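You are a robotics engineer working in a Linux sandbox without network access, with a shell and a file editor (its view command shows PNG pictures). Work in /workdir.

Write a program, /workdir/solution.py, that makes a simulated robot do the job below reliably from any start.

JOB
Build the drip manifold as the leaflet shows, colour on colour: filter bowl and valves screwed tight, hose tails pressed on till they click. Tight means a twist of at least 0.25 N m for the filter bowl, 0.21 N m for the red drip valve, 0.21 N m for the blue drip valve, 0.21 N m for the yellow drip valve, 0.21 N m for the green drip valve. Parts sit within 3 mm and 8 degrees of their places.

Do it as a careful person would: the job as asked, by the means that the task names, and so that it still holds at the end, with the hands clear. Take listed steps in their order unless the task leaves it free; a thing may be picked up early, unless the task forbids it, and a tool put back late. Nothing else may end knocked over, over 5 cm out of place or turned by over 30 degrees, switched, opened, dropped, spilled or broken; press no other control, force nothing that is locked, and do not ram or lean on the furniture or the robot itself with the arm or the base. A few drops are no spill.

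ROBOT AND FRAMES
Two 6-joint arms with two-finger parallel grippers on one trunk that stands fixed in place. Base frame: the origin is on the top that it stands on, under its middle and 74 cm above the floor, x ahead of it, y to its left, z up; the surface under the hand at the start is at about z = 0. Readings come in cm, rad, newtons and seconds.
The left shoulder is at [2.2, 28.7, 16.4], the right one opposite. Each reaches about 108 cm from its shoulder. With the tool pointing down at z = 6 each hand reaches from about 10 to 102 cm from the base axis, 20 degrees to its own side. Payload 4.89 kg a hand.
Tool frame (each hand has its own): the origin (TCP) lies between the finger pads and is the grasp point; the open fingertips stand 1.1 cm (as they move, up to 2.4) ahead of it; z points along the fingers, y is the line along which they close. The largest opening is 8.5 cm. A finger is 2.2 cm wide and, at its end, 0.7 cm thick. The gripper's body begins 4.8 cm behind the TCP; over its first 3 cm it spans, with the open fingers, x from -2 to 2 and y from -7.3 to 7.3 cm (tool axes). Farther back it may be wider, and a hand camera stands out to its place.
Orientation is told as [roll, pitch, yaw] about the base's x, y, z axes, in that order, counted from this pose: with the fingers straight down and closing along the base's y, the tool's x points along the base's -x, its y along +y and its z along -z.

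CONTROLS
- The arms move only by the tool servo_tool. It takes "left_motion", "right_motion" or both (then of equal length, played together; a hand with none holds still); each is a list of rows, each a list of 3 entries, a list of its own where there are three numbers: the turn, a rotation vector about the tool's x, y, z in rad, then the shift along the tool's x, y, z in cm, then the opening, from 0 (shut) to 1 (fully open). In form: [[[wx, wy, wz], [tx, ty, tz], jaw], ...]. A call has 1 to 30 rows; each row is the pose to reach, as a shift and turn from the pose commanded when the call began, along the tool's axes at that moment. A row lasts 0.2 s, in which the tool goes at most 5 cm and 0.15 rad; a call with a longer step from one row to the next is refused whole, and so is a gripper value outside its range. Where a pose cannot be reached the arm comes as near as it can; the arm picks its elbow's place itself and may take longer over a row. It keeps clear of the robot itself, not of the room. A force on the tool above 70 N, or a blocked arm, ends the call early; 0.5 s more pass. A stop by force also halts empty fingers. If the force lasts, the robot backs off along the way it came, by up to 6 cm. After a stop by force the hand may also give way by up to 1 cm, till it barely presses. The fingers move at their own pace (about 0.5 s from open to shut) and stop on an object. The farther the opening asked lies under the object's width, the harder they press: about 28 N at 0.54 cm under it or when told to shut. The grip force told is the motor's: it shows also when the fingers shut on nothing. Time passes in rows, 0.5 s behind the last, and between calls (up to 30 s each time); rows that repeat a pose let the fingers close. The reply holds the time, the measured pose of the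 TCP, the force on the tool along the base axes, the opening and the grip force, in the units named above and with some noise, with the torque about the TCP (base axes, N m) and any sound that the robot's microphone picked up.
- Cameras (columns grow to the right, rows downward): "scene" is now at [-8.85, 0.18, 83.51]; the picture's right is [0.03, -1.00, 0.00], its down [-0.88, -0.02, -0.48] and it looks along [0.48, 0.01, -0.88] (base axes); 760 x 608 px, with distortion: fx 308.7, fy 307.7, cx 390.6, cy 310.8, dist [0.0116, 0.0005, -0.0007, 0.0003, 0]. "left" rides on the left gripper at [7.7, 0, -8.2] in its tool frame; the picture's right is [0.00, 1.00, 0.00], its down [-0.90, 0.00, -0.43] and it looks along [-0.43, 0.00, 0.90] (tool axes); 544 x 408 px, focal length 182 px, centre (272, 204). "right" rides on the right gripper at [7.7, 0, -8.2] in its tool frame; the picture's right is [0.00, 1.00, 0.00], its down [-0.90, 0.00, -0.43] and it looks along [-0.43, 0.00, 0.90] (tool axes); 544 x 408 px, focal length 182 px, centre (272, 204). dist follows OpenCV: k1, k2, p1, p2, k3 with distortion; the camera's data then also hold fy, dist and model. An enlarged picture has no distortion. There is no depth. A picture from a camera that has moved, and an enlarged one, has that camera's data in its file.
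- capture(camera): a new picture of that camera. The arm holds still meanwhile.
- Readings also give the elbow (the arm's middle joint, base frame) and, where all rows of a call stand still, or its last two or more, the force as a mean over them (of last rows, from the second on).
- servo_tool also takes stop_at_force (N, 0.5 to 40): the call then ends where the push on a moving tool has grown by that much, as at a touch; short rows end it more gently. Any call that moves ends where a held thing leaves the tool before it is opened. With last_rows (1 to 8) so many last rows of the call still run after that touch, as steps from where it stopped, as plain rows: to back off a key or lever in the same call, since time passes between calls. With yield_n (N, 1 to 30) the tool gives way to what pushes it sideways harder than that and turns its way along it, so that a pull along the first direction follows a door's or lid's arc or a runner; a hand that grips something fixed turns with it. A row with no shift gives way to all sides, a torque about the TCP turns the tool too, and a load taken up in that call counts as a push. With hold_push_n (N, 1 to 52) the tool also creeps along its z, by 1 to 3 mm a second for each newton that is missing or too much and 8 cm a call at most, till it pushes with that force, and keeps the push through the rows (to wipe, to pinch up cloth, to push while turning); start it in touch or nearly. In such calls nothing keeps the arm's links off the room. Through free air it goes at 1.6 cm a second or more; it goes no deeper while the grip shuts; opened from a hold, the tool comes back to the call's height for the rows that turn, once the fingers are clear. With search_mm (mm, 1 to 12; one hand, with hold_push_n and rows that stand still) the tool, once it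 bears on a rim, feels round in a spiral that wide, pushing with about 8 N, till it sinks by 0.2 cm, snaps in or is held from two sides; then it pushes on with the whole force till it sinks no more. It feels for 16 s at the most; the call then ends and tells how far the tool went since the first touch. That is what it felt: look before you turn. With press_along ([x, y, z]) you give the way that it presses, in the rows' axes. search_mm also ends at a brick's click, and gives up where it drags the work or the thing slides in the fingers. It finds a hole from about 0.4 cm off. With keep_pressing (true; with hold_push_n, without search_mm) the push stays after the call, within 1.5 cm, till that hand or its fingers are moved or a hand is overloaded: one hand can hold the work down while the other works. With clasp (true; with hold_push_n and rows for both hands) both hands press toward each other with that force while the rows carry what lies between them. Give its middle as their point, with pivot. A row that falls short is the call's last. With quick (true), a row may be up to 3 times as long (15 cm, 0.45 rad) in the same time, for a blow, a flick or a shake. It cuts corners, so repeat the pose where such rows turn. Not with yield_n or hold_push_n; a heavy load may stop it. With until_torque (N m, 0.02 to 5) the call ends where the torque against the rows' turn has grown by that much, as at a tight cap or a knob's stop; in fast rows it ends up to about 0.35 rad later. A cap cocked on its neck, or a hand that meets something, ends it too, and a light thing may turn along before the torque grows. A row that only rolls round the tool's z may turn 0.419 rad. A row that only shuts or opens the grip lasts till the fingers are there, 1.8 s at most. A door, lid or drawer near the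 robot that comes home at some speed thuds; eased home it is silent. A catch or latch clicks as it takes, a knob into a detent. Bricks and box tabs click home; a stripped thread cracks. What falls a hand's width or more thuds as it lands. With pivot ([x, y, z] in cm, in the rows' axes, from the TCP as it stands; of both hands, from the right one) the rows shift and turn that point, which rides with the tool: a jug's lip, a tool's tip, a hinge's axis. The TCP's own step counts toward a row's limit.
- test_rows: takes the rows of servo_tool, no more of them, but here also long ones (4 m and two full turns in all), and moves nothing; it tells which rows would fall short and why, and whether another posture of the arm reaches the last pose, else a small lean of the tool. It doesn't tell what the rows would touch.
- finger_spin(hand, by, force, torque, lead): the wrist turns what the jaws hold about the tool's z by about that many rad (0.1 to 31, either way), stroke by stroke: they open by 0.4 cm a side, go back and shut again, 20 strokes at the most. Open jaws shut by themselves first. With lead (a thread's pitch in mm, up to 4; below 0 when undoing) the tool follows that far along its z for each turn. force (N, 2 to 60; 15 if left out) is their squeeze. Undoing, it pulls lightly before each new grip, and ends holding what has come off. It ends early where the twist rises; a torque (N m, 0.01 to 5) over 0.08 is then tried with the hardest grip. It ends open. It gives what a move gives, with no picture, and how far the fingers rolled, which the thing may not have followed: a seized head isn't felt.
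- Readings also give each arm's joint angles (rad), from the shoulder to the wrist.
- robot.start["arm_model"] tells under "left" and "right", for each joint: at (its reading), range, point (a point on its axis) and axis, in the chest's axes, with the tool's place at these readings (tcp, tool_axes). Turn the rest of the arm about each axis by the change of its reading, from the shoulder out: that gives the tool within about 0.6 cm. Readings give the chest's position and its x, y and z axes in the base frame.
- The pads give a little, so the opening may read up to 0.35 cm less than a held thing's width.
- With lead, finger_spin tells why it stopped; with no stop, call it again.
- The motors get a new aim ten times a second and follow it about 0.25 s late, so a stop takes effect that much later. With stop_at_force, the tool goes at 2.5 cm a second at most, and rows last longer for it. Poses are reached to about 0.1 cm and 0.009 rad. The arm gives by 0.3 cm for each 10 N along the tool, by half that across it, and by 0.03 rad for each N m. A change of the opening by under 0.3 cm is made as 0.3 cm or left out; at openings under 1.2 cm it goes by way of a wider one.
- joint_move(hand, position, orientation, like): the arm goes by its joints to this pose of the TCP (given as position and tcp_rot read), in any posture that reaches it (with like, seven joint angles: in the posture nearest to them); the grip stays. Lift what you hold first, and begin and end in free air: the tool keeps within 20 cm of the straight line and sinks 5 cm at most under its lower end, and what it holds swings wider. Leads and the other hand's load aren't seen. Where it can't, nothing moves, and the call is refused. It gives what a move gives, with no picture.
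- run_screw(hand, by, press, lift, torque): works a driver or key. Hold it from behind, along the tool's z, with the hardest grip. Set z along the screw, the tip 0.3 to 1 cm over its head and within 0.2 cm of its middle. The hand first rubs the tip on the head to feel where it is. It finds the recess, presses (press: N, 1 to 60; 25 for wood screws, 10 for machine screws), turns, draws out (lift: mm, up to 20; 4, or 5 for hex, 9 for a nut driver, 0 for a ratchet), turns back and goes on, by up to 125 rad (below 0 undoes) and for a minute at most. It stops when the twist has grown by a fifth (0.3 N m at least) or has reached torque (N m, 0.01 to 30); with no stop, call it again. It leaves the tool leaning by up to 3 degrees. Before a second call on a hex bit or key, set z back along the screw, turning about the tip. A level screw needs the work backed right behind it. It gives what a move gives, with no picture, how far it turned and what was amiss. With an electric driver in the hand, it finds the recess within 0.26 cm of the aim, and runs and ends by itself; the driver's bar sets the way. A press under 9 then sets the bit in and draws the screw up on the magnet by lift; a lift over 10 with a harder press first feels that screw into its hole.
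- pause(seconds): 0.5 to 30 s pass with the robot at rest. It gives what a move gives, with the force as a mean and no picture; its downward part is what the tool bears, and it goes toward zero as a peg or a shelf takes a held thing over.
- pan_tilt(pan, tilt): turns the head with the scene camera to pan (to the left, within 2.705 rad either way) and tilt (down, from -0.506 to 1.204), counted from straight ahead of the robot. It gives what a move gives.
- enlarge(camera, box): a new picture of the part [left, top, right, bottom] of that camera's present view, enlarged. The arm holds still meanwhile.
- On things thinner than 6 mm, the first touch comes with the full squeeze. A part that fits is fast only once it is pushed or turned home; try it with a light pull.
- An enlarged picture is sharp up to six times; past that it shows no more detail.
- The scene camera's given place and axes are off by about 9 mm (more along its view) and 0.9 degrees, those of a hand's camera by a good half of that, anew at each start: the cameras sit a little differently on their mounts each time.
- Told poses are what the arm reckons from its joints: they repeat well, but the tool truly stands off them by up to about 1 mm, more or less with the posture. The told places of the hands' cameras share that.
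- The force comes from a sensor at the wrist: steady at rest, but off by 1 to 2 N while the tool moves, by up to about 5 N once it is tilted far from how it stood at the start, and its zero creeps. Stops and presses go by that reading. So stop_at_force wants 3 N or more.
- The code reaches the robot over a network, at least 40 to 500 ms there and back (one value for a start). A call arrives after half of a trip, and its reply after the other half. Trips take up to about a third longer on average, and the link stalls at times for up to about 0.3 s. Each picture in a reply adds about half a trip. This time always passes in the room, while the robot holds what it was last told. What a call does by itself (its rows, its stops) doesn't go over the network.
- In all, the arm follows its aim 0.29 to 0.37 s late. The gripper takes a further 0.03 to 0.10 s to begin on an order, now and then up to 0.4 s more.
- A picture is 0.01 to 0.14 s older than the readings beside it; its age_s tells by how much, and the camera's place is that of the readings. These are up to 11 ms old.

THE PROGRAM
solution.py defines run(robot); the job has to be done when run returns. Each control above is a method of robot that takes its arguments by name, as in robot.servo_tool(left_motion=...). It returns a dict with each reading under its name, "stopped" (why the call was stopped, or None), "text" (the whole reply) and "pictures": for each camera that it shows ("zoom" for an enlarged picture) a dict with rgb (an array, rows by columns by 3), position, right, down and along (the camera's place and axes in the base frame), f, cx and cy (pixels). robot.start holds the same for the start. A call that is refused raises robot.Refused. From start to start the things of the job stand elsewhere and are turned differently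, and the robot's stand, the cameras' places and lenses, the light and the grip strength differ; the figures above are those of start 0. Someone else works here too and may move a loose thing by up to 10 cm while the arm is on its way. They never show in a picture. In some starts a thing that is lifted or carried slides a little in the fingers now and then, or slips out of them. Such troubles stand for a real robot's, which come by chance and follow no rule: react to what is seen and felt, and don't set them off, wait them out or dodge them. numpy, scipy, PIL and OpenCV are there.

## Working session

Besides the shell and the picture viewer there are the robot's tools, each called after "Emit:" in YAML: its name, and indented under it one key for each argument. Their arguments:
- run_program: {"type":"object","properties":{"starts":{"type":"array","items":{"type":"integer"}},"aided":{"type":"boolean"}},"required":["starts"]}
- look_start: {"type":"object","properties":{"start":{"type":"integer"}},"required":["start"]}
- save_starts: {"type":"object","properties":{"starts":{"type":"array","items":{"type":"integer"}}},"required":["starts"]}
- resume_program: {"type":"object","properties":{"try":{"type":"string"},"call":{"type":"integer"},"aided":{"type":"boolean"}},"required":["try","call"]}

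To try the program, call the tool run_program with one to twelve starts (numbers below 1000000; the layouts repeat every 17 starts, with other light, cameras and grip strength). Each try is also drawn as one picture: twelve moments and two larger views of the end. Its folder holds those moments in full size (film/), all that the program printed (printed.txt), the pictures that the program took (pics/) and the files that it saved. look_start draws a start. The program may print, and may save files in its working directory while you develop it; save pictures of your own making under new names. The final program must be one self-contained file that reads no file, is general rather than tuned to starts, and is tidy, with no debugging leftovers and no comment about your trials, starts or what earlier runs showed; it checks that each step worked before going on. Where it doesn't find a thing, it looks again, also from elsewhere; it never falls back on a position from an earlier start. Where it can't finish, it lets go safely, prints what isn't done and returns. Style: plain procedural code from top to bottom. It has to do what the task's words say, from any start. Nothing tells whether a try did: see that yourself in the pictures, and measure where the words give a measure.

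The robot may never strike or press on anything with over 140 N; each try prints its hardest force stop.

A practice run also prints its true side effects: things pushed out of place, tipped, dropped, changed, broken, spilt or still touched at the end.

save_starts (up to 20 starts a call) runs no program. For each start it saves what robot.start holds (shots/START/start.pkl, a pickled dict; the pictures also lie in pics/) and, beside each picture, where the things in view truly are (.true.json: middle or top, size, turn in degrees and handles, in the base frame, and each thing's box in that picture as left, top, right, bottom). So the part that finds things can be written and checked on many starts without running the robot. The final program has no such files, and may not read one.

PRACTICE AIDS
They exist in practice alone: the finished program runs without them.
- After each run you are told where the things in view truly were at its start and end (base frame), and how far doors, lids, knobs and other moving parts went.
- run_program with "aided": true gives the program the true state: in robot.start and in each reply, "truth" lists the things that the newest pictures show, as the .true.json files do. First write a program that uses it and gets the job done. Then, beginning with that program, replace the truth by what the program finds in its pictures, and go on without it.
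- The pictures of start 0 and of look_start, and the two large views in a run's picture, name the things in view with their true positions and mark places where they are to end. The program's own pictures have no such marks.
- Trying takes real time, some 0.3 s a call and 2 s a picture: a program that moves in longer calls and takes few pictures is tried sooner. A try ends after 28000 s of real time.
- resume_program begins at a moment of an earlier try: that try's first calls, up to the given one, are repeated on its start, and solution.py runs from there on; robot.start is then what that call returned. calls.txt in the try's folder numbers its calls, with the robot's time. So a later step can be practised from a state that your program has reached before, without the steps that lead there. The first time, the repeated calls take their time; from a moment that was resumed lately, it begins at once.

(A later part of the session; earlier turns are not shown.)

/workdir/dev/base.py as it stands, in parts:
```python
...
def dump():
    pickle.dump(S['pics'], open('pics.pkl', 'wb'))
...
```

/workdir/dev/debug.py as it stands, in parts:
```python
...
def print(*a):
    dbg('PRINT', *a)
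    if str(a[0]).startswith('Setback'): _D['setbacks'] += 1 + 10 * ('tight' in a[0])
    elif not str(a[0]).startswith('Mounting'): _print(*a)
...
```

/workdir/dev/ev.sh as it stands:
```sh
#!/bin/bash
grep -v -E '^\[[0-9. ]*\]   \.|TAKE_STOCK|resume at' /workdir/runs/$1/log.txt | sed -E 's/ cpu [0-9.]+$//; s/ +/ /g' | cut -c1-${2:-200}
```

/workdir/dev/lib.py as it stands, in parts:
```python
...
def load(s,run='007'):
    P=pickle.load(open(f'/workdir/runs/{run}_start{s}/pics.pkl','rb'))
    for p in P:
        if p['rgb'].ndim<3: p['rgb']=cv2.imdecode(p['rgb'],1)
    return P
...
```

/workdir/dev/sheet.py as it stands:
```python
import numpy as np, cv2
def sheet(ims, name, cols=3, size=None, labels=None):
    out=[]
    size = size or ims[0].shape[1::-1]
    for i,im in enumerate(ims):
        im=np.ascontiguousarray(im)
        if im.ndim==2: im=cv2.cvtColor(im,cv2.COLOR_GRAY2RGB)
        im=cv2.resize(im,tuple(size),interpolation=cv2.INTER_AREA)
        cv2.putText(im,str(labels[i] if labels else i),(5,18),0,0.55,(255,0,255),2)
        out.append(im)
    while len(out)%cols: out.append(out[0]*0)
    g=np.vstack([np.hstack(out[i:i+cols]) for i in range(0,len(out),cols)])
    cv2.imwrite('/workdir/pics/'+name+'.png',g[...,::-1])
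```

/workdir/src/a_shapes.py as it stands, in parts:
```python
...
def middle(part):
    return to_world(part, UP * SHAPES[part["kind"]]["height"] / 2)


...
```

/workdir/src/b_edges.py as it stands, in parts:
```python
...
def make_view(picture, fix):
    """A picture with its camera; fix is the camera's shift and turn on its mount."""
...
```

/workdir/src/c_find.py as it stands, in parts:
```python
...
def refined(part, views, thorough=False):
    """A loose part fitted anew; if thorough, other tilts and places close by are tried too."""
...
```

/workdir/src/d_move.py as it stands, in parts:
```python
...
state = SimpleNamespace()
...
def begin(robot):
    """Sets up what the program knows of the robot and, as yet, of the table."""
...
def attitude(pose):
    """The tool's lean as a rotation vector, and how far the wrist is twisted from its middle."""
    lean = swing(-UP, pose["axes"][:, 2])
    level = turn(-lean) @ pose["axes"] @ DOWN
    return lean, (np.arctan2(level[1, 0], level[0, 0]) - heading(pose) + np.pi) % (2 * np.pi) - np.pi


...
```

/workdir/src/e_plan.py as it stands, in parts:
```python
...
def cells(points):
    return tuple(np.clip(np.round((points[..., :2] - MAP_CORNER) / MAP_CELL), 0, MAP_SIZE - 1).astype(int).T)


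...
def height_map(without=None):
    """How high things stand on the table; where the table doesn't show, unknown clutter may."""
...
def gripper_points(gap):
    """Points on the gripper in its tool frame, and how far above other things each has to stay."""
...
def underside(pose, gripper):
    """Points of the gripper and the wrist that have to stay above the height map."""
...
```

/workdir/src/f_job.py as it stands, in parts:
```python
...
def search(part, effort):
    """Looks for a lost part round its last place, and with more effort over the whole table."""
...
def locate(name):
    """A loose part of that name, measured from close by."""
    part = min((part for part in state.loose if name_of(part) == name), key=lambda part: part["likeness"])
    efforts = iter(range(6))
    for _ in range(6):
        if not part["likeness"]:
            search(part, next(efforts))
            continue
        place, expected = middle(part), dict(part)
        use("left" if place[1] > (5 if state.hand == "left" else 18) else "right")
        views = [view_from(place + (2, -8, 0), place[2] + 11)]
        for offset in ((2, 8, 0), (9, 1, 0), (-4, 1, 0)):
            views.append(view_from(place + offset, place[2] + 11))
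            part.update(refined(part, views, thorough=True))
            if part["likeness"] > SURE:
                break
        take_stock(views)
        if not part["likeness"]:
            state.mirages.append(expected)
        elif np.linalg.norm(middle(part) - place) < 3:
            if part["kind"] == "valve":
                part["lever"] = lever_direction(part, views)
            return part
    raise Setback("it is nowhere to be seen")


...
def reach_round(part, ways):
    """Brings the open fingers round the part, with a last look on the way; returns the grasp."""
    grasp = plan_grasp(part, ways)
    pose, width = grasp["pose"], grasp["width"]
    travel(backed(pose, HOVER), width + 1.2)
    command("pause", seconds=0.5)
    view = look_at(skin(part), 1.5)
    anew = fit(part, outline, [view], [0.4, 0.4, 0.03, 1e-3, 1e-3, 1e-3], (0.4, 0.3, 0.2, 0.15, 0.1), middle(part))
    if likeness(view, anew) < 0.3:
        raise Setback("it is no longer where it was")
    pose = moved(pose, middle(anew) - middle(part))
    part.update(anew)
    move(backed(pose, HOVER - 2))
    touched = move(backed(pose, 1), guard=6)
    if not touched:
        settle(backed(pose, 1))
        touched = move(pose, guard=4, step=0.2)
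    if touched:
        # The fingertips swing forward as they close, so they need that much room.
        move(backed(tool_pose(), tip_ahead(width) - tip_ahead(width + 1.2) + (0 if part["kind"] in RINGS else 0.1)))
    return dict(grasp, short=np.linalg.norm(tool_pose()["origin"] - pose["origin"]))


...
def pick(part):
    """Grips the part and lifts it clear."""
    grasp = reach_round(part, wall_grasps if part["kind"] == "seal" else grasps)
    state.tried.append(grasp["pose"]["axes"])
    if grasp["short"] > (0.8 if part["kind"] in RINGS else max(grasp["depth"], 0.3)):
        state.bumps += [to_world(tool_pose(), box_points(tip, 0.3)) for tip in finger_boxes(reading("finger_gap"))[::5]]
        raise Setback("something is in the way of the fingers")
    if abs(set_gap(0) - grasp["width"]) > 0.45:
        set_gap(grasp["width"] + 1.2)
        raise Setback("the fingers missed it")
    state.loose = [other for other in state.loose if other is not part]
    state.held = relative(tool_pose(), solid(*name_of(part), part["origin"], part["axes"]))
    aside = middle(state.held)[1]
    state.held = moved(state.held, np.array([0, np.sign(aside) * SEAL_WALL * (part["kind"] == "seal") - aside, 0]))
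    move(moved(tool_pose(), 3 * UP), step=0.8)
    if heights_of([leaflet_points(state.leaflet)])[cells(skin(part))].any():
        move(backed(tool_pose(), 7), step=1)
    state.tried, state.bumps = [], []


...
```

```bash
cd /workdir; dev/ev.sh 029_start91 | grep -A40 "Mounting the green valve" | head -70
```

```text
[648 1087.4] PRINT Mounting the green valve.
[649 1093.7] PRINT Setback: a pose was out of reach
[653 1099.3] PRINT Setback: a pose was out of reach
[657 1104.9] PRINT Setback: a pose was out of reach
[661 1110.4] PRINT Setback: a pose was out of reach
[665 1116.0] PRINT Setback: a pose was out of reach
[670 1126.2] PRINT Mounting the yellow valve.
[678 1138.0] LOCATE yellow valve mid [ 55.84 -19.54 1.47] tilt 97.0 like 0.81 ERR [-0.06 -0.04 0.07] ttilt 97
[679 1138.0] PLAN_GRASP slant 1.1 w 3.2 cost 4.1 at [ 55.27 -19.35 2.73] lean [0.19 0.56 0. ] twist 2.73
[689 1160.3] PICK inhand [-1.4 0.02 2.09] [ 0.89 -0.01 -0.45]
[690 1160.3] CHECK_GRIP yellow valve mid [ 55.87 -19.49 4.44] tilt 96.3 like 0.87 ERR [-0.03 -0.09 0.04] ttilt 96 inhand [-1.39 0. 2.16] [ 0.89 0.01 -0.46] best 0.87
[691 1160.3] PLAN_SET_DOWN at [ 59.5 -22.27 2.65] lean [0.85 0.35 0. ] part tilt 0.17
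[692 1165.6] DROPPED at [ 56.48 -20.06 8.2 ] row 7
[693 1166.9] PRINT Setback: it slipped out of the fingers
[714 1200.1] LOCATE yellow valve mid [ 49.71 -16.81 2.1 ] tilt 78.6 like 0.83 ERR [-0.09 -0.01 -0. ] ttilt 79
[715 1200.1] PLAN_GRASP slant 1.1 w 3.2 cost 3.6 at [ 50.52 -17.11 3.49] lean [-0.09 -0.26 0. ] twist -0.69
[724 1217.4] PICK inhand [-1.28 -0. 2.4 ] [ 0.89 0. -0.45]
[725 1217.4] CHECK_GRIP yellow valve mid [ 49.63 -16.86 5.09] tilt 79.0 like 0.89 ERR [-0.07 -0.06 -0.01] ttilt 79 inhand [-1.3 -0.01 2.38] [ 0.89 -0.02 -0.45] best 0.89
[726 1217.4] PLAN_SET_DOWN at [ 59.68 -19.49 2.68] lean [0.86 0.37 0. ] part tilt 0.17
[737 1242.7] LOCATE yellow valve mid [ 59.15 -18.41 2.9 ] tilt 0.0 like 0.84 ERR [-0.05 -0.01 0. ] ttilt 0
[738 1242.7] PLAN_GRASP slant 0 w 3.2 cost 0.1 at [ 59.15 -18.41 3.27] lean [0. 0. 0.] twist 0.59
[747 1260.6] PICK inhand [ 0.01 -0. 3.27] [-0. 0. -1.]
[751 1267.5] CHECK_BOARD [32.42 12.9 0. ] yaw -1.00 TRUE [32.5, 12.9, 4.0] -91.0 support 0.94
[752 1267.5] CHECK_GRIP yellow valve mid [28.8 9.49 15.52] tilt 0.4 like 0.88 ERR [-0.1 -0.01 -0.08] ttilt 0 inhand [-0.02 -0.04 3.3 ] [-0. -0. -1.] best 0.88
[760 1280.9] CHECK_BOARD [32.35 12.9 0. ] yaw -1.16 TRUE [32.4, 12.9, 4.0] -91.0 support 0.88
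[761 1280.9] SEEN_ON_PLACE yellow valve mid [28.9 9.67 9.99] tilt 0.1 like 0.90 ERR [-0.1 0.07 -0.01] ttilt 0
[794 1354.8] TIGHTEN 0.40 zero -0.01
[798 1359.8] CHECK_BOARD [32.26 13. 0. ] yaw -1.81 TRUE [32.3, 13.0, 4.0] -91.0 support 0.83
[799 1359.8] SEEN_ON_PLACE yellow valve mid [28.76 9.8 9.49] tilt 0.2 like 0.91 ERR [-0.04 0.1 -0.01] ttilt 0
[799 1359.8] PRINT Mounting the blue valve.
[805 1370.3] LOCATE blue valve mid [45.91 0.97 2.85] tilt 0.0 like 0.80 ERR [ 0.01 0.07 -0.05] ttilt 0
[806 1370.3] PLAN_GRASP slant 0 w 3.2 cost 0.0 at [45.91 0.97 3.21] lean [ 0. -0. 0.] twist -0.08
[817 1390.3] PICK inhand [-0.01 0.01 3.26] [-0. -0. -1.]
[819 1393.3] DROPPED at [31.82 13.9 17.6 ] row 5
[820 1394.6] PRINT Setback: it slipped out of the fingers
[844 1429.3] LOCATE blue valve mid [47.45 9.24 1.4 ] tilt 95.9 like 0.83 ERR [-0.15 0.04 0. ] ttilt 96
[845 1429.3] PLAN_GRASP slant 1.69 w 3.2 cost 6.1 at [47.05 10.55 3.26] lean [-0.02 -0. 0. ] twist 1.15
[854 1448.8] PICK inhand [-1.55 -0. 1.55] [0.99 0. 0.12]
[855 1448.8] CHECK_GRIP blue valve mid [47.36 9.18 4.31] tilt 95.7 like 0.86 ERR [-0.14 -0.02 -0.09] ttilt 96 inhand [-1.54 0.02 1.57] [0.99 0. 0.12] best 0.86
[856 1448.8] PLAN_SET_DOWN at [ 63.12 -19.92 3.32] lean [-0.08 0.08 0. ] part tilt 1.57
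[867 1472.0] LOCATE blue valve mid [ 61.78 -21.24 1.51] tilt 94.2 like 0.85 ERR [-0.12 0.06 0.11] ttilt 96
```

```bash
cd /workdir; grep -n "Mounting the green valve" runs/029_start91/log.txt; awk 'NR>=1 && /^\[6(4[0-9]|5[0-9]) /' runs/029_start91/log.txt | cut -c1-330; grep TAKE_STOCK runs/029_start91/log.txt | head -3
```

```text
791:[648 1087.4] PRINT Mounting the green valve.
[640 1076.2]   . settle<lower_onto<put_on l [28.99, 22.86, 10.49] [-0.066, 0.018, 2.077] F [-0.7, -0.1, 0.8] Tz 0.02 g 3.2 33.9 j6 2.337
[641 1077.3]   . move<settle<lower_onto l [29.05, 22.86, 10.58] [-0.063, 0.007, 2.083] F [-0.5, 0.0, 0.9] Tz 0.01 g 3.2 34.1 j6 2.347
[642 1078.7]   . settle<lower_onto<put_on l [29.05, 22.85, 10.59] [-0.063, 0.009, 2.083] F [-0.7, -0.1, 1.5] Tz 0.0 g 3.2 33.7 j6 2.347
[643 1082.8]   . move<lower_onto<put_on l [29.06, 22.85, 8.57] [-0.063, 0.009, 2.083] F [-0.3, -0.2, 1.7] Tz 0.01 g 3.2 33.9 j6 2.347 stopped in row 17 (left hand): the force on the tool changed by as much as was asked; the commanded pose now lies on the row's line, as far along as t
[644 1084.1]   . set_gap<let_go<put_on l [29.06, 22.84, 8.57] [-0.063, 0.009, 2.083] F [-0.5, 0.0, 1.2] Tz 0.01 g 4.08 0.1 j6 2.347
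[645 1086.1]   . move<let_go<put_on l [28.5, 22.67, 16.56] [-0.066, 0.012, 2.084] F [-0.1, -0.3, 0.9] Tz 0.0 g 4.08 0.0 j6 2.36
[646 1087.4]   . check_board<seen_on_place<height_on_place l [28.5, 22.67, 16.54] [-0.066, 0.012, 2.084] F [-0.3, -0.2, 0.8] Tz 0.0 g 4.08 0.0 j6 2.36
[647 1087.4]   .pic 126 check_board<seen_on_place<height_on_place
[647 1087.4] CHECK_BOARD [32.43 12.9   0.  ] yaw -0.92 TRUE [32.5, 12.9, 4.0] -91.0 support 0.93 cpu 0.2
[648 1087.4]   .pic 127 look_at<seen_on_place<height_on_place
[648 1087.4] SEEN_ON_PLACE orange washer mid [29.18 22.85  6.44] tilt 0.2 like 0.85 ERR [0.08 0.05 0.04] ttilt 0 cpu 0.3
[648 1087.4] MOUNT resume at 648 cpu 2.1
[648 1087.4] PRINT Mounting the green valve.
[649 1093.7]   . travel<view_from<search l [64.9, -16.97, 30.54] [-0.007, -0.002, 0.087] F [-0.3, -0.4, 1.2] Tz 0.01 g 8.47 0.0 j6 0.71 left hand out of reach, approached as far as the arm can: row 20 (row 20: joint 3 at its end (1 is at the shoulder); short by 2.4 cm and 0.087 rad)
[649 1093.7] PRINT Setback: a pose was out of reach
[650 1095.6]   . back_off l [64.9, -16.95, 30.55] [-0.007, -0.002, 0.089] F [-0.4, -0.5, 1.3] Tz 0.01 g 8.47 0.0 j6 0.712
[651 1096.7]   . set_gap<let_go<back_off l [64.9, -16.95, 30.55] [-0.007, -0.002, 0.089] F [-0.5, -0.3, 1.7] Tz 0.01 g 8.47 0.1 j6 0.712
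[652 1097.9]   . move<let_go<back_off l [64.9, -16.95, 30.55] [-0.007, -0.002, 0.089] F [-0.6, -0.3, 1.6] Tz 0.0 g 8.47 0.1 j6 0.712
[653 1099.3]   . travel<view_from<search l [64.9, -16.95, 30.55] [-0.007, -0.001, 0.08] F [-0.5, -0.1, 1.9] Tz 0.01 g 8.47 0.1 j6 0.703 left hand out of reach, approached as far as the arm can: row 2 (row 2: joint 3 at its end (1 is at the shoulder); short by 2.4 cm and 0.087 rad)
[653 1099.3] PRINT Setback: a pose was out of reach
[654 1101.1]   . back_off l [64.9, -16.95, 30.55] [-0.007, -0.001, 0.08] F [-0.4, -0.2, 1.8] Tz 0.0 g 8.47 0.0 j6 0.703
[655 1102.3]   . set_gap<let_go<back_off l [64.9, -16.95, 30.55] [-0.007, -0.001, 0.08] F [-0.5, -0.3, 1.8] Tz 0.0 g 8.47 0.1 j6 0.703
[656 1103.5]   . move<let_go<back_off l [64.9, -16.95, 30.55] [-0.007, -0.001, 0.08] F [-0.6, -0.5, 1.6] Tz 0.01 g 8.47 0.1 j6 0.703
[657 1104.9]   . travel<view_from<search l [65.0, -17.05, 30.56] [-0.007, -0.008, 0.073] F [-0.5, -0.1, 1.3] Tz -0.01 g 8.47 0.1 j6 0.698 left hand out of reach, approached as far as the arm can: row 2 (row 2: joint 3 at its end (1 is at the shoulder); short by 2.4 cm and 0.07 rad)
[657 1104.9] PRINT Setback: a pose was out of reach
[658 1106.7]   . back_off l [65.01, -17.04, 30.56] [-0.007, -0.008, 0.073] F [-0.6, -0.2, 1.4] Tz 0.0 g 8.47 0.0 j6 0.698
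[659 1107.9]   . set_gap<let_go<back_off l [65.01, -17.04, 30.56] [-0.007, -0.008, 0.073] F [-0.4, -0.3, 1.5] Tz 0.0 g 8.47 0.0 j6 0.698
[64 105.4] TAKE_STOCK wsc0.86 ose0.94 bbo0.94 owa0.96 owa0.95 owa0.95 owa0.95 gva0.62 yva0.84 bva0.86 rva0.89 gta0.84 yta0.87 bta0.86 rta0.92 cpu 6.8
[72 128.6] TAKE_STOCK wsc0.92 ose0.94 bbo0.94 owa0.96 owa0.95 owa0.95 owa0.95 gva0.62 yva0.84 bva0.86 rva0.89 gta0.84 yta0.87 bta0.86 rta0.92 cpu 0.0
[100 169.7] TAKE_STOCK ose0.94 bbo0.94 owa0.95 owa0.95 owa0.95 owa0.96 gva0.62 yva0.84 bva0.92 rva0.89 gta0.84 yta0.87 bta0.86 rta0.92 wsc0.85 cpu 1.3
```

```bash
cd /workdir; grep TAKE_STOCK runs/029_start91/log.txt | grep -o -E '^\[[0-9]+|gva[0-9.]+' | paste - - | uniq -f1 | head -20; grep -B8 -m1 "gva0.00" runs/029_start91/log.txt | cut -c1-200
```

```text
[64	gva0.62
[289	gva0.00
[678	[708
[714	[737
[805	[835
[844	[867
[894	[964
[1032	[1077
[1109	[1115
[1141	[1185
[1215	[1224
[1249	
[282 470.7]   . view_from<search<locate l [47.48, 28.3, 25.96] [0.0, 0.0, -0.007] F [0.1, -0.1, 0.8] Tz 0.0 g 8.53 0.1 j6 0.0
[283 470.7]   .pic 60 view_from<search<locate
[284 473.4]   . travel<view_from<search l [35.44, 28.26, 25.96] [0.0, 0.0, 0.003] F [0.2, 0.0, 0.5] Tz 0.0 g 8.53 0.2 j6 0.014
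[285 474.7]   . view_from<search<locate l [35.46, 28.26, 25.96] [0.0, 0.0, 0.002] F [0.2, 0.2, 0.4] Tz 0.0 g 8.53 0.0 j6 0.014
[286 474.7]   .pic 61 view_from<search<locate
[287 477.6]   . travel<view_from<search l [35.4, 10.31, 26.08] [0.0, 0.002, 0.002] F [0.1, 0.2, 0.8] Tz 0.0 g 8.53 0.1 j6 0.511
[288 478.9]   . view_from<search<locate l [35.4, 10.32, 26.08] [0.0, 0.002, 0.002] F [0.3, 0.2, 0.9] Tz 0.01 g 8.53 0.0 j6 0.51
[289 478.9]   .pic 62 view_from<search<locate
[289 478.9] TAKE_STOCK owa0.91 owa0.96 owa0.80 owa0.56 gva0.00 yva0.80 bva0.87 rva0.88 gta0.84 yta0.87 bta0.86 rta0.94 bbo0.92 cpu 2.0
```

```bash
cd /workdir; for s in 71 73 75 78 79 80 81 82 85 86 87 91; do echo "== $s"; dev/ev.sh 029_start$s 110 | grep -E "Mounting|Setback" | sed -E 's/^\[([0-9]+) [0-9.]+\] PRINT //; s/Mounting the /\n#/; s/Setback: //' | tr '\n' '|' | sed 's/||#/\n/g; s/|#/\n/g' | grep '|.*|' | sed -E 's/it slipped out of the fingers/SLIP/g; s/something is in the way of the fingers/INWAY/g; s/the fingers missed it/MISS/g; s/it is nowhere to be seen/NOWHERE/g; s/there is no room to grip it/NOROOM/g; s/it is no longer where it was/GONE/g; s/a pose was out of reach/REACH/g' | cut -c1-260; done
```

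```text
== 71
orange washer.|INWAY|NOROOM|NOROOM|NOROOM|SLIP
orange washer.|SLIP|MISS|MISS
orange washer.|MISS|INWAY|INWAY|NOROOM|NOROOM
red tail.|SLIP|
== 73
white screen.|SLIP|NOROOM|NOROOM|NOROOM|NOROOM
orange seal.|SLIP|NOROOM|NOROOM|NOROOM|NOROOM
orange washer.|INWAY|SLIP|NOROOM|NOROOM|NOROOM
orange washer.|INWAY|INWAY|NOROOM|NOROOM|NOROOM
== 75
blue valve.|SLIP|MISS|MISS
green tail.|SLIP|NOWHERE|NOWHERE|NOWHERE|NOWHERE
red tail.|SLIP|NOWHERE|NOWHERE|
== 78
orange washer.|SLIP|INWAY|NOROOM|NOROOM|NOROOM
blue valve.|SLIP|MISS
red tail.|SLIP|
== 79
orange seal.|SLIP|NOROOM|NOROOM|NOROOM|NOROOM
orange washer.|SLIP|NOROOM|NOROOM|NOROOM|NOROOM
blue valve.|GONE|SLIP
red valve.|SLIP|NOROOM|NOROOM|NOROOM|NOROOM
== 80
white screen.|SLIP|NOROOM|NOROOM|NOROOM|NOROOM
orange washer.|SLIP|it has shifted in the fingers
green valve.|SLIP|NOROOM|NOROOM|NOROOM|NOROOM
== 81
black bowl.|SLIP|it does not go onto its place|INWAY|it does not go onto its place|it does not go onto its place
orange washer.|SLIP|GONE
red tail.|SLIP|
== 82
black bowl.|SLIP|the board is not clearly seen|the board is not clearly seen
orange washer.|SLIP|NOROOM|NOROOM|NOROOM|NOROOM
orange washer.|SLIP|NOROOM|NOROOM|NOROOM|NOROOM
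orange washer.|SLIP|NOROOM|NOROOM|NOROOM|NOROOM
green tail.|SLIP|SLIP
red tail.|SLIP|SLIP|
== 85
red tail.|SLIP|NOROOM|NOROOM|NOROOM|NOROOM|
== 86
orange seal.|SLIP|MISS
blue valve.|SLIP|NOROOM|NOROOM|NOROOM|NOROOM
== 87
white screen.|SLIP|NOROOM|NOROOM|NOROOM|NOROOM
orange seal.|it does not sit on its place|NOWHERE|NOWHERE|NOWHERE|NOWHERE
orange washer.|SLIP|INWAY
red tail.|SLIP|NOWHERE|NOWHERE|NOWHERE|
== 91
green valve.|REACH|REACH|REACH|REACH|REACH
red tail.|SLIP|
```

```bash
cd /workdir; cat > dev/t34.py <<'EOF'
# collect the first NOROOM situations of run 029
from lib import *
import re
out=[]
for s in (71,73,78,79,80,82,85,86,87):
    L=open(f'/workdir/runs/029_start{s}/log.txt').read().split('\n')
    P=load(s,'029'); seen=False
    for l in L:
        if 'Mounting' in l: seen=False
        m=re.search(r'\.pic (\d+)',l)
        if m: pic=int(m[1])
        if 'LOCATE' in l: loc=l
        if 'no room to grip' in l and not seen:
            seen=True; out.append(dict(s=s,pic=pic,loc=loc,p=P[pic],q=P[pic-1])); print(s,pic,loc[:130])
pickle.dump(out,open('/workdir/dev/noroom.pkl','wb'))
sheet([o['p']['rgb'] for o in out],'a',4,(400,300),[f"{o['s']} {o['pic']} {o['loc'].split()[4]}" for o in out])
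EOF
cd dev; python3 t34.py
```

```text
71 88 [450 649.9] LOCATE orange washer mid [36.38 41.13  1.56] tilt 58.4 like 0.74 ERR [ 0.38 -0.07 -0.24] ttilt 28 cpu 0.4
71 140 [736 1031.7] LOCATE orange washer mid [36.29 30.04  1.14] tilt 0.0 like 0.92 ERR [0.09 0.04 0.04] ttilt 0 cpu 0.5
73 27 [109 215.5] LOCATE white screen mid [36.45 30.28  2.21] tilt 89.6 like 0.71 ERR [ 0.05 -0.02 -0.09] ttilt 90 cpu 7.1
73 48 [215 405.2] LOCATE orange seal mid [42.8  22.84  5.08] tilt 90.6 like 0.57 ERR [ 0.4   0.84 -1.92] ttilt 40 cpu 8.4
73 96 [477 920.2] LOCATE orange washer mid [32.95 11.18  2.29] tilt 0.0 like 0.87 ERR [ 0.05 -0.02 -0.01] ttilt 180 cpu 4.0
73 118 [588 1113.2] LOCATE orange washer mid [36.92 33.79  1.94] tilt 0.0 like 0.91 ERR [ 0.12 -0.01  0.04] ttilt 0 cpu 0.5
78 92 [457 800.8] LOCATE orange washer mid [29.38 27.46  0.74] tilt 18.4 like 0.93 ERR [ 0.08 -0.04  0.04] ttilt 20 cpu 0.3
79 45 [213 292.3] LOCATE orange seal mid [52.08 21.11  2.32] tilt 53.1 like 0.96 ERR [-0.02  0.01 -0.08] ttilt 54 cpu 2.4
79 83 [425 595.3] LOCATE orange washer mid [32.17  4.4   2.28] tilt 0.0 like 0.86 ERR [-0.03 -0.1  -0.02] ttilt 180 cpu 1.1
79 201 [1008 1487.5] LOCATE red valve mid [31.76  4.69 -0.46] tilt 177.0 like 0.83 ERR [ 0.26  5.89 -3.96] ttilt 97 cpu 60.9
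80 26 [106 152.9] LOCATE white screen mid [51.49 30.01  1.86] tilt 78.0 like 0.86 ERR [ 0.09 -0.09 -0.04] ttilt 102 cpu 2.7
80 138 [647 897.3] LOCATE green valve mid [ 31.05 -13.16   1.4 ] tilt 96.2 like 0.75 ERR [ 0.05  0.04 -0.1 ] ttilt 96 cpu 7.2
82 98 [436 654.6] LOCATE orange washer mid [33.82  5.56  3.75] tilt 89.3 like 0.77 ERR [0.02 0.06 0.05] ttilt 90 cpu 4.8
82 115 [514 754.1] LOCATE orange washer mid [33.55  5.53  4.31] tilt 75.6 like 0.64 ERR [-0.25  0.03  0.61] ttilt 90 cpu 2.0
82 132 [594 860.3] LOCATE orange washer mid [33.9   5.47  3.54] tilt 69.6 like 0.59 ERR [ 0.1  -0.03 -0.16] ttilt 90 cpu 1.6
85 242 [1324 1893.8] LOCATE red tail mid [31.52  3.35  4.53] tilt 0.0 like 0.57 ERR [ 0.02 -0.05 -0.07] ttilt 0 cpu 1.8
86 148 [796 1231.9] LOCATE blue valve mid [33.38 10.83  3.52] tilt 95.6 like 0.77 ERR [-0.12  0.03  0.02] ttilt 96 cpu 2.0
87 26 [106 199.7] LOCATE white screen mid [50.78 22.16  1.84] tilt 90.3 like 0.84 ERR [-0.02  0.06 -0.06] ttilt 90 cpu 8.9
```

View /workdir/pics/a.png

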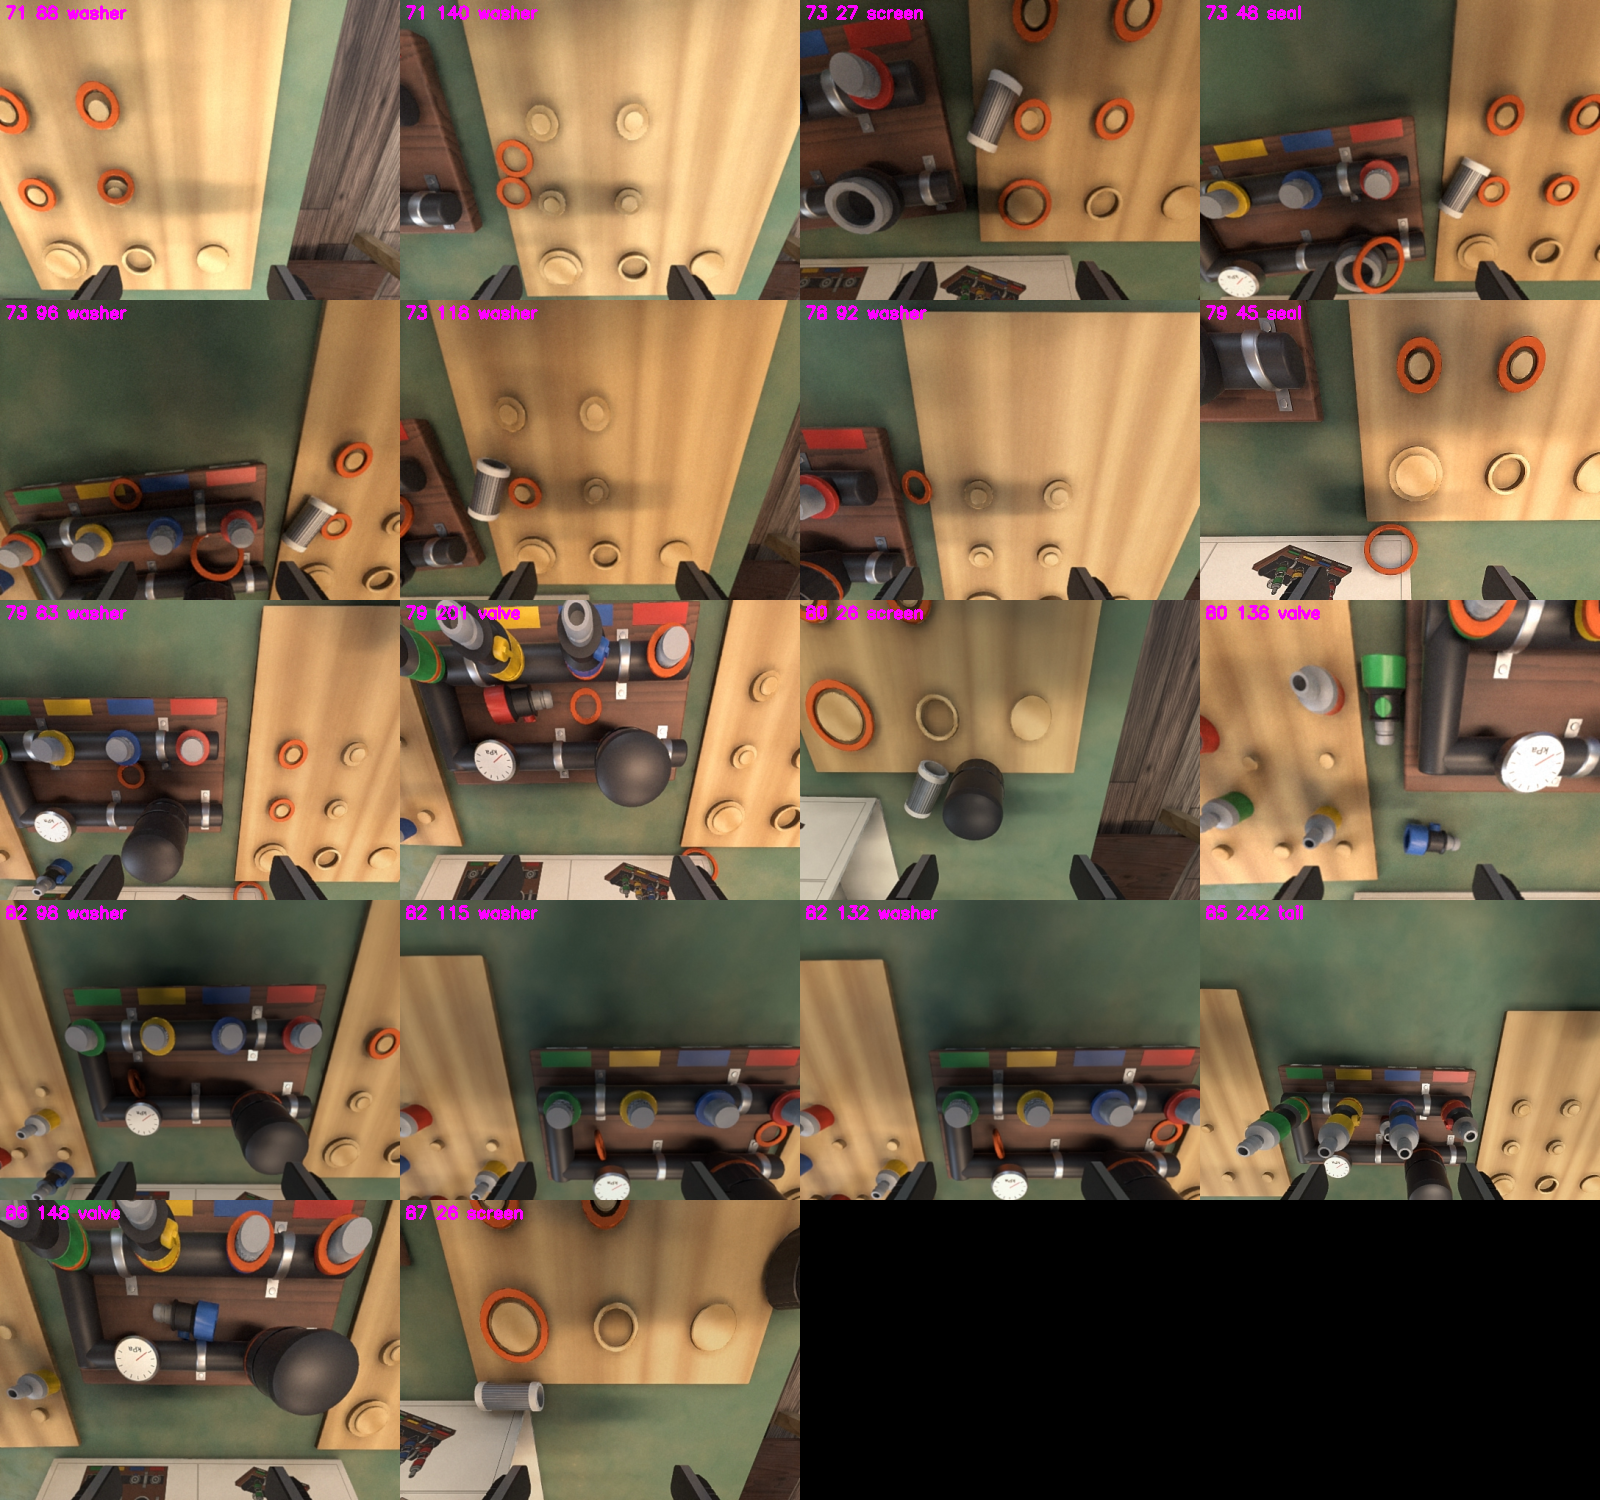

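```bash
cd /workdir; cat dev/t31.py; cat dev/t9.py | head -60
```

```text
from lib import *
start=pickle.load(open('shots/0/start.pkl','rb')); W=pickle.load(open('dev/w10.pkl','rb'))
begin(SimpleNamespace(start=start)); state.board,state.leaflet,state.loose,state.bare=W[40]; state.hand='right'
part=[p for p in state.loose if name_of(p)==('valve','green')][0]
print(to_local(state.leaflet,part['origin']), part['axes'][:,2])
h=height_map(without=part); out=[]
for o in grasps(part):
    if o['pose']['axes'][2,2]>-0.49: continue
    g=gripper_points(o['width']+1.2); pts=underside(o['pose'],g); bad=pts[:,2]<=h[cells(pts)]
    loc=to_local(state.leaflet,pts); lean,tw=attitude(o['pose'])
    if abs(tw)>2.8: continue
    i=np.flatnonzero(bad)
    out.append((bad.sum(),o['width'],round(angle_between(-o['pose']['axes'][:,2],part['axes'][:,2]),2),lean.round(2),round(tw,2),(loc[:,1].max()+21).round(2),[(g[0][j].round(1) if j<len(g[0]) else 'wrist',pts[j].round(1)) for j in i[:1]]))
for o in sorted(out,key=lambda o:o[0])[:20]: print(*o)
# offline planner test on the scans of run 009
from lib import *
import lib
FIX=pickle.load(open('dev/fix9.pkl','rb')); ims=[]; lab=[]
start=pickle.load(open('shots/0/start.pkl','rb'))
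lib.reachable=lambda poses: all(np.linalg.norm(backed(p,24.2)['origin'][:2]-state.bases[state.hand])>25.4 for p in poses)
def setpose(p,gap):
    h=state.hand; state.readings[h+'_position']=p['origin']; state.readings[h+'_tcp_rot']=Rotation.from_matrix(p['axes']@DOWN).as_euler('xyz'); state.readings[h+'_finger_gap']=gap
try: W=pickle.load(open('dev/w10.pkl','rb'))
except Exception: W={}
for s in [int(a) for a in sys.argv[1:]] or S9:
    begin(SimpleNamespace(start=start)); t0=time.time()
    if s not in W:
        P=load(s,'009')[:12]; V=[make_view(p,FIX[s,p['cam']]) for p in P]; state.board=FIX[s,'board']; state.leaflet=detect_leaflet(V)
        state.loose=[dict(solid(k,c,-50*UP,np.eye(3)),likeness=0) for k,c,_ in steps()]; take_stock(V); state.bare=bare_table(V); T=truths(P); out=[]
        for p in state.loose:
            sh=[v for v in V if in_picture(v,middle(p))]; p.update(refined(p,sh,True))
            t=min([t for t in T if kc(t['name'])==name_of(p)],key=lambda t:np.linalg.norm(middle(p)-t['centre'])); e=np.linalg.norm(middle(p)-t['centre']); dt=np.degrees(angle_between(UP,p['axes'][:,2]))-t['tilt']
            if e>0.3 or abs(dt)>4: out.append((name_of(p),round(e,2),round(dt)))
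            if p['kind']=='valve':
                p['lever']=lever_direction(p,sh)
                if t['tilt']<3: out.append('L%d'%((np.degrees(np.arctan2(p['lever'][1],p['lever'][0]))-t['yaw']+90+180)%360-180))
        print(s,round(time.time()-t0),out); W[s]=(state.board,state.leaflet,state.loose,state.bare); pickle.dump(W,open('dev/w10.pkl','wb'))
    state.board,state.leaflet,loose,state.bare=pickle.loads(pickle.dumps(W[s])); state.loose=list(loose); out=[]; t0=time.time()
    im=cv2.applyColorMap(np.uint8(np.clip(height_map()*20,0,255)),cv2.COLORMAP_VIRIDIS)[...,::-1].copy()
    for step,p in zip(steps(),loose):
        state.hand='left' if p['origin'][1]>18 else 'right'; txt=p['colour'][0]+p['kind'][0]
        for k in range(4):
            try:
                g=plan_grasp(p,wall_grasps if p["kind"]=="seal" else grasps); txt+=f" {g['slant']}w{g['width']}/{np.linalg.norm(attitude(g['pose'])[0]):.2f}/c{g['cost']:.1f}"
                state.loose=[o for o in state.loose if o is not p]; setpose(g['pose'],g['width']); state.held=relative(g['pose'],solid(*name_of(p),p['origin'],p['axes']))
                if held_slant()<END_ON: plan_placing(place_of(step,HEIGHTS[step[0]][1])); break
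                d=plan_set_down(); p=compose(d,state.held); txt+=f" ->({middle(p)[0]:.0f},{middle(p)[1]:.0f},t{angle_between(p['axes'][:,2],UP):.2f})"
                if p['axes'][2,2]>0.9: p=solid(*name_of(p),p['origin']*(1,1,0),np.eye(3))
                state.loose.append(p); state.held=None
                a,b=(tuple(int(v) for v in cells(x))[::-1] for x in (d['origin'],backed(d,15)['origin'])); cv2.circle(im,a,5,(255,0,0),-1); cv2.line(im,a,b,(255,0,0),2)
            except Setback as e: txt+=' FAIL '+str(e); break
        state.held=None; state.board['mounted'].append(step)
        if k or g['cost']>1 or 'FAIL' in txt: out.append(txt)
    print(s,s%17,round(time.time()-t0),' | '.join(out),flush=True); ims.append(im[::-1,::-1]); lab.append(s)
sheet(ims,'a',3,(600,375),lab)
```

```bash
cd /workdir; cat > dev/t35.py <<'EOF'
from lib import *
start=pickle.load(open('/workdir/shots/0/start.pkl','rb')); O=pickle.load(open('/workdir/dev/noroom.pkl','rb'))
import re
def setup(o):
    begin(SimpleNamespace(start=start)); p=pickle.loads(pickle.dumps(o['p'])); S=pickle.load(open(f"/workdir/runs/029_start{o['s']}/snaps.pkl",'rb'))
    state.bare=S[min(S)]['bare']; state.board,state.leaflet,state.loose,state.hand=p['board'],p['leaflet'],p['loose'],p['cam']
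    mid=np.array([float(x) for x in re.search(r'mid \[(.*?)\]',o['loc'])[1].split()]); kind=o['loc'].split()[4]
    part=min([q for q in state.loose if q['kind']==kind],key=lambda q:np.linalg.norm(middle(q)-mid))
    part.update(refined(part,[make_view(x,x['fix']) for x in (o['p'],o['q'])],True)); return part
if __name__=='__main__':
  for o in O:
    part=setup(o); print('==',o['s'],o['loc'][20:90],middle(part))
    h=height_map(without=part); out=[]
    for g in (wall_grasps if part['kind']=='seal' else grasps)(part):
        if g['pose']['axes'][2,2]>-0.49: continue
        lean,tw=attitude(g['pose'])
        if abs(tw)>2.8: continue
        gr=gripper_points(g['width']+1.2); pts=underside(g['pose'],gr); d=h[cells(pts)]-pts[:,2]; bad=d>=0; j=d.argmax()
        out.append((int(bad.sum()),round(d.max(),2),g['width'],g['slant'],np.linalg.norm(lean).round(2),gr[0][j].round(1) if j<len(gr[0]) else 'wrist',pts[j].round(1)))
    for x in sorted(out,key=lambda o:o[0])[:2]+sorted(out,key=lambda o:o[1])[:1]: print('   ',*x)
EOF
cd dev; python3 t35.py
```

```text
== 71 range washer mid [36.38 41.13  1.56] tilt 58.4 like 0.74 ERR [ 0.38 -0 [36.336 41.126  1.571]
    0 -1.66 3.3 -0.77 0.2 [-1.1 -3.   2.2] [36.8 44.3  0.9]
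    0 -1.27 3.3 -0.77 0.2 [-1.1 -3.   2.2] [36.9 44.2  0.5]
    0 -1.86 3.3 0.97 0.0 [-1.1 -3.   2.2] [35.9 38.   1.1]
== 71 orange washer mid [36.29 30.04  1.14] tilt 0.0 like 0.92 ERR [0.09 0.0 [36.294 30.043  1.14 ]
    0 -0.49 3.3 0.17 0.17 [-1.1  3.   2.2] [34.9 32.9  0.6]
    0 -0.32 3.3 0.35 0.35 [-1.1  3.   2.2] [34.8 32.8  0.4]
    0 -0.67 3.3 0 0.0 [1.1 3.  2.2] [33.1 30.6  0.7]
== 73 hite screen mid [36.45 30.28  2.21] tilt 89.6 like 0.71 ERR [ 0.05 -0. [36.472 30.286  2.259]
    2 0.11 5.6 None 0.26 [-2.   6.7 -2. ] [42.1 26.4  5.5]
    2 0.11 5.6 None 0.26 [ 2.  -6.7 -2. ] [42.1 26.4  5.5]
    2 0.11 5.6 None 0.26 [-2.   6.7 -2. ] [42.1 26.4  5.5]
== 73 range seal mid [42.8  22.84  5.08] tilt 90.6 like 0.57 ERR [ 0.4   0.8 [42.188 23.923  3.551]
    18 0.09 0.8 0 0.0 [-1.1 -1.8  2.4] [43.6 25.4  5.5]
    18 0.09 0.8 0 0.0 [-1.1 -1.   2.4] [41.5 22.6  5.5]
    18 0.09 0.8 0 0.0 [-1.1 -1.8  2.4] [43.6 25.4  5.5]
== 73 range washer mid [32.95 11.18  2.29] tilt 0.0 like 0.87 ERR [ 0.05 -0. [32.953 11.178  2.271]
    34 0.61 3.3 -0.35 0.35 [ 1.1 -3.   2.2] [32.1  8.2  1.5]
    34 3.75 3.3 -0.35 0.35 [-1.1 -2.6  2.2] [34.8  8.9  2.3]
    34 0.61 3.3 -0.35 0.35 [ 1.1 -3.   2.2] [32.1  8.2  1.5]
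== 73 orange washer mid [36.92 33.79  1.94] tilt 0.0 like 0.91 ERR [ 0.12 -0 [36.915 33.794  1.94 ]
    0 -0.67 3.3 0 0.0 [-1.1 -3.   2.2] [38.  30.8  1.5]
    0 -0.49 3.3 -0.17 0.17 [ 1.1 -3.   2.2] [35.9 30.8  1.4]
    0 -0.67 3.3 0 0.0 [-1.1 -3.   2.2] [38.  30.8  1.5]
== 78 range washer mid [29.38 27.46  0.74] tilt 18.4 like 0.93 ERR [ 0.08 -0 [29.382 27.454  0.766]
    0 -0.82 3.3 -0.35 0.09 [ 2. -7. -7.] [21.6 29.6  6.8]
    0 -0.69 3.3 0.35 0.09 [ 5.2 -0.5 -7.8] [29.3 22.7  8.6]
    0 -0.82 3.3 -0.35 0.09 [ 2. -7. -7.] [21.6 29.6  6.8]
== 79 range seal mid [52.08 21.11  2.32] tilt 53.1 like 0.96 ERR [-0.02  0.0 [52.368 21.111  1.968]
    55 2.71 0.8 0 0.0 [-1.1 -1.   2.4] [53.7 22.1  2. ]
    75 3.94 0.8 0 0.0 [-1.1  1.   2.4] [54.9 23.3  2.5]
    120 2.35 0.8 0 0.0 [-1.1 -1.8  2.4] [53.4 17.   1.7]
== 79 range washer mid [32.17  4.4   2.28] tilt 0.0 like 0.86 ERR [-0.03 -0. [32.165  4.395  2.289]
    99 6.75 3.3 0 0.0 [-2.   4.4 -1.5] [34.2  8.8  5.3]
    102 4.12 3.3 0 0.0 [-3.9  3.9 -7. ] [34.9  9.2  9. ]
    115 3.18 3.3 -0.17 0.17 [-3.9  3.9 -7. ] [34.5  8.3  9.6]
== 79  red valve mid [31.76  4.69 -0.46] tilt 177.0 like 0.83 ERR [ 0.26  5. [31.758  4.563 -0.495]
    562 12.59 3.2 2.5 0.57 [1.1 2.6 2.2] [29.2  5.3 -0.3]
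    571 12.11 3.2 2.5 0.6 [1.1 3.1 1.5] [28.8  6.1  0.2]
    816 6.93 3.2 2.5 0.7 [-0.3  0.  -4.3] [28.3  6.   5.3]
== 80 hite screen mid [51.49 30.01  1.86] tilt 78.0 like 0.86 ERR [ 0.09 -0. [51.484 30.005  1.866]
    18 1.07 5.6 None 0.33 [ 2.  -3.4 -2.5] [50.7 33.9  5.2]
    18 1.07 5.6 None 0.33 [-2.   3.4 -2.5] [50.7 33.9  5.2]
    18 1.07 5.6 None 0.33 [ 2.  -3.4 -2.5] [50.7 33.9  5.2]
== 80 reen valve mid [ 31.05 -13.16   1.4 ] tilt 96.2 like 0.75 ERR [ 0.05   [ 31.077 -13.165   1.393]
    5 0.92 5.8 None 0.28 [-2.   7.  -4.3] [ 38.5 -16.7   5.1]
    22 1.77 5.8 None 0.1 [-2.  -4.6 -2.1] [ 36.  -11.3   3.8]
    5 0.92 5.8 None 0.28 [-2.   7.  -4.3] [ 38.5 -16.7   5.1]
== 82 range washer mid [33.82  5.56  3.75] tilt 89.3 like 0.77 ERR [0.02 0.0 [33.815  5.557  3.747]
    189 3.45 3.3 -1.35 0.34 [-1.1  2.6  2.2] [36.7  5.4  3.8]
    189 3.45 3.3 1.35 0.34 [ 1.1 -2.6  2.2] [36.7  5.4  3.8]
    192 3.34 3.3 -1.57 0.26 [1.1 2.2 2.2] [35.7  7.2  3.9]
== 82 range washer mid [33.55  5.53  4.31] tilt 75.6 like 0.64 ERR [-0.25  0 [33.669  5.53   4.04 ]
    165 3.13 3.3 -1.35 0.26 [1.1 2.2 2.2] [35.7  7.   4.1]
    165 3.13 3.3 1.35 0.26 [-1.1 -2.2  2.2] [35.7  7.   4.1]
    174 3.05 3.3 -1.17 0.27 [0.  2.2 2.2] [35.9  6.   4.2]
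== 82 range washer mid [33.9   5.47  3.54] tilt 69.6 like 0.59 ERR [ 0.1  -0 [34.049  5.21   2.158]
    209 6.83 3.3 1.1 0.49 [-0.6 -3.   2.2] [36.5  5.7  0.4]
    210 6.78 3.3 -1.0 0.51 [0.6 3.  2.2] [36.5  5.8  0.5]
    407 4.94 3.3 -1.17 0.25 [0.  2.2 2.2] [36.3  5.8  2.3]
== 85  red tail mid [31.52  3.35  4.53] tilt 0.0 like 0.57 ERR [ 0.02 -0.05  [31.492  3.332  4.419]
    2 3.11 1.14 None 0.97 [ 2.  -4.5 -1.3] [29.8 -1.3  9.8]
    3 3.32 1.14 None 0.87 [-1.4  4.5 -1.3] [29.8 -1.3  9.6]
    6 1.09 1.14 None 1.0 [ 3.9  1.7 -7. ] [37.5 -5.1  6.1]
== 86 blue valve mid [33.38 10.83  3.52] tilt 95.6 like 0.77 ERR [-0.12  0.0 [33.36  10.841  3.507]
    48 5.68 5.8 None 0.1 [-2.   6.8 -2.1] [36.4 16.8  7.1]
    51 5.68 5.8 None 0.1 [ 2.  -6.8 -2.1] [36.4 16.8  7.1]
    156 2.44 3.2 -1.69 0.02 [1.1 2.2 2.2] [35.9 12.9  3.2]
== 87 hite screen mid [50.78 22.16  1.84] tilt 90.3 like 0.84 ERR [-0.02  0. [50.776 22.165  1.841]
    6 0.26 5.6 None 0.0 [-5.7  0.6 -8. ] [56.5 22.8  9. ]
    12 0.31 5.6 None 0.26 [10.8  2.6 -7.8] [38.  24.9  5.7]
    6 0.26 5.6 None 0.0 [-5.7  0.6 -8. ] [56.5 22.8  9. ]
```

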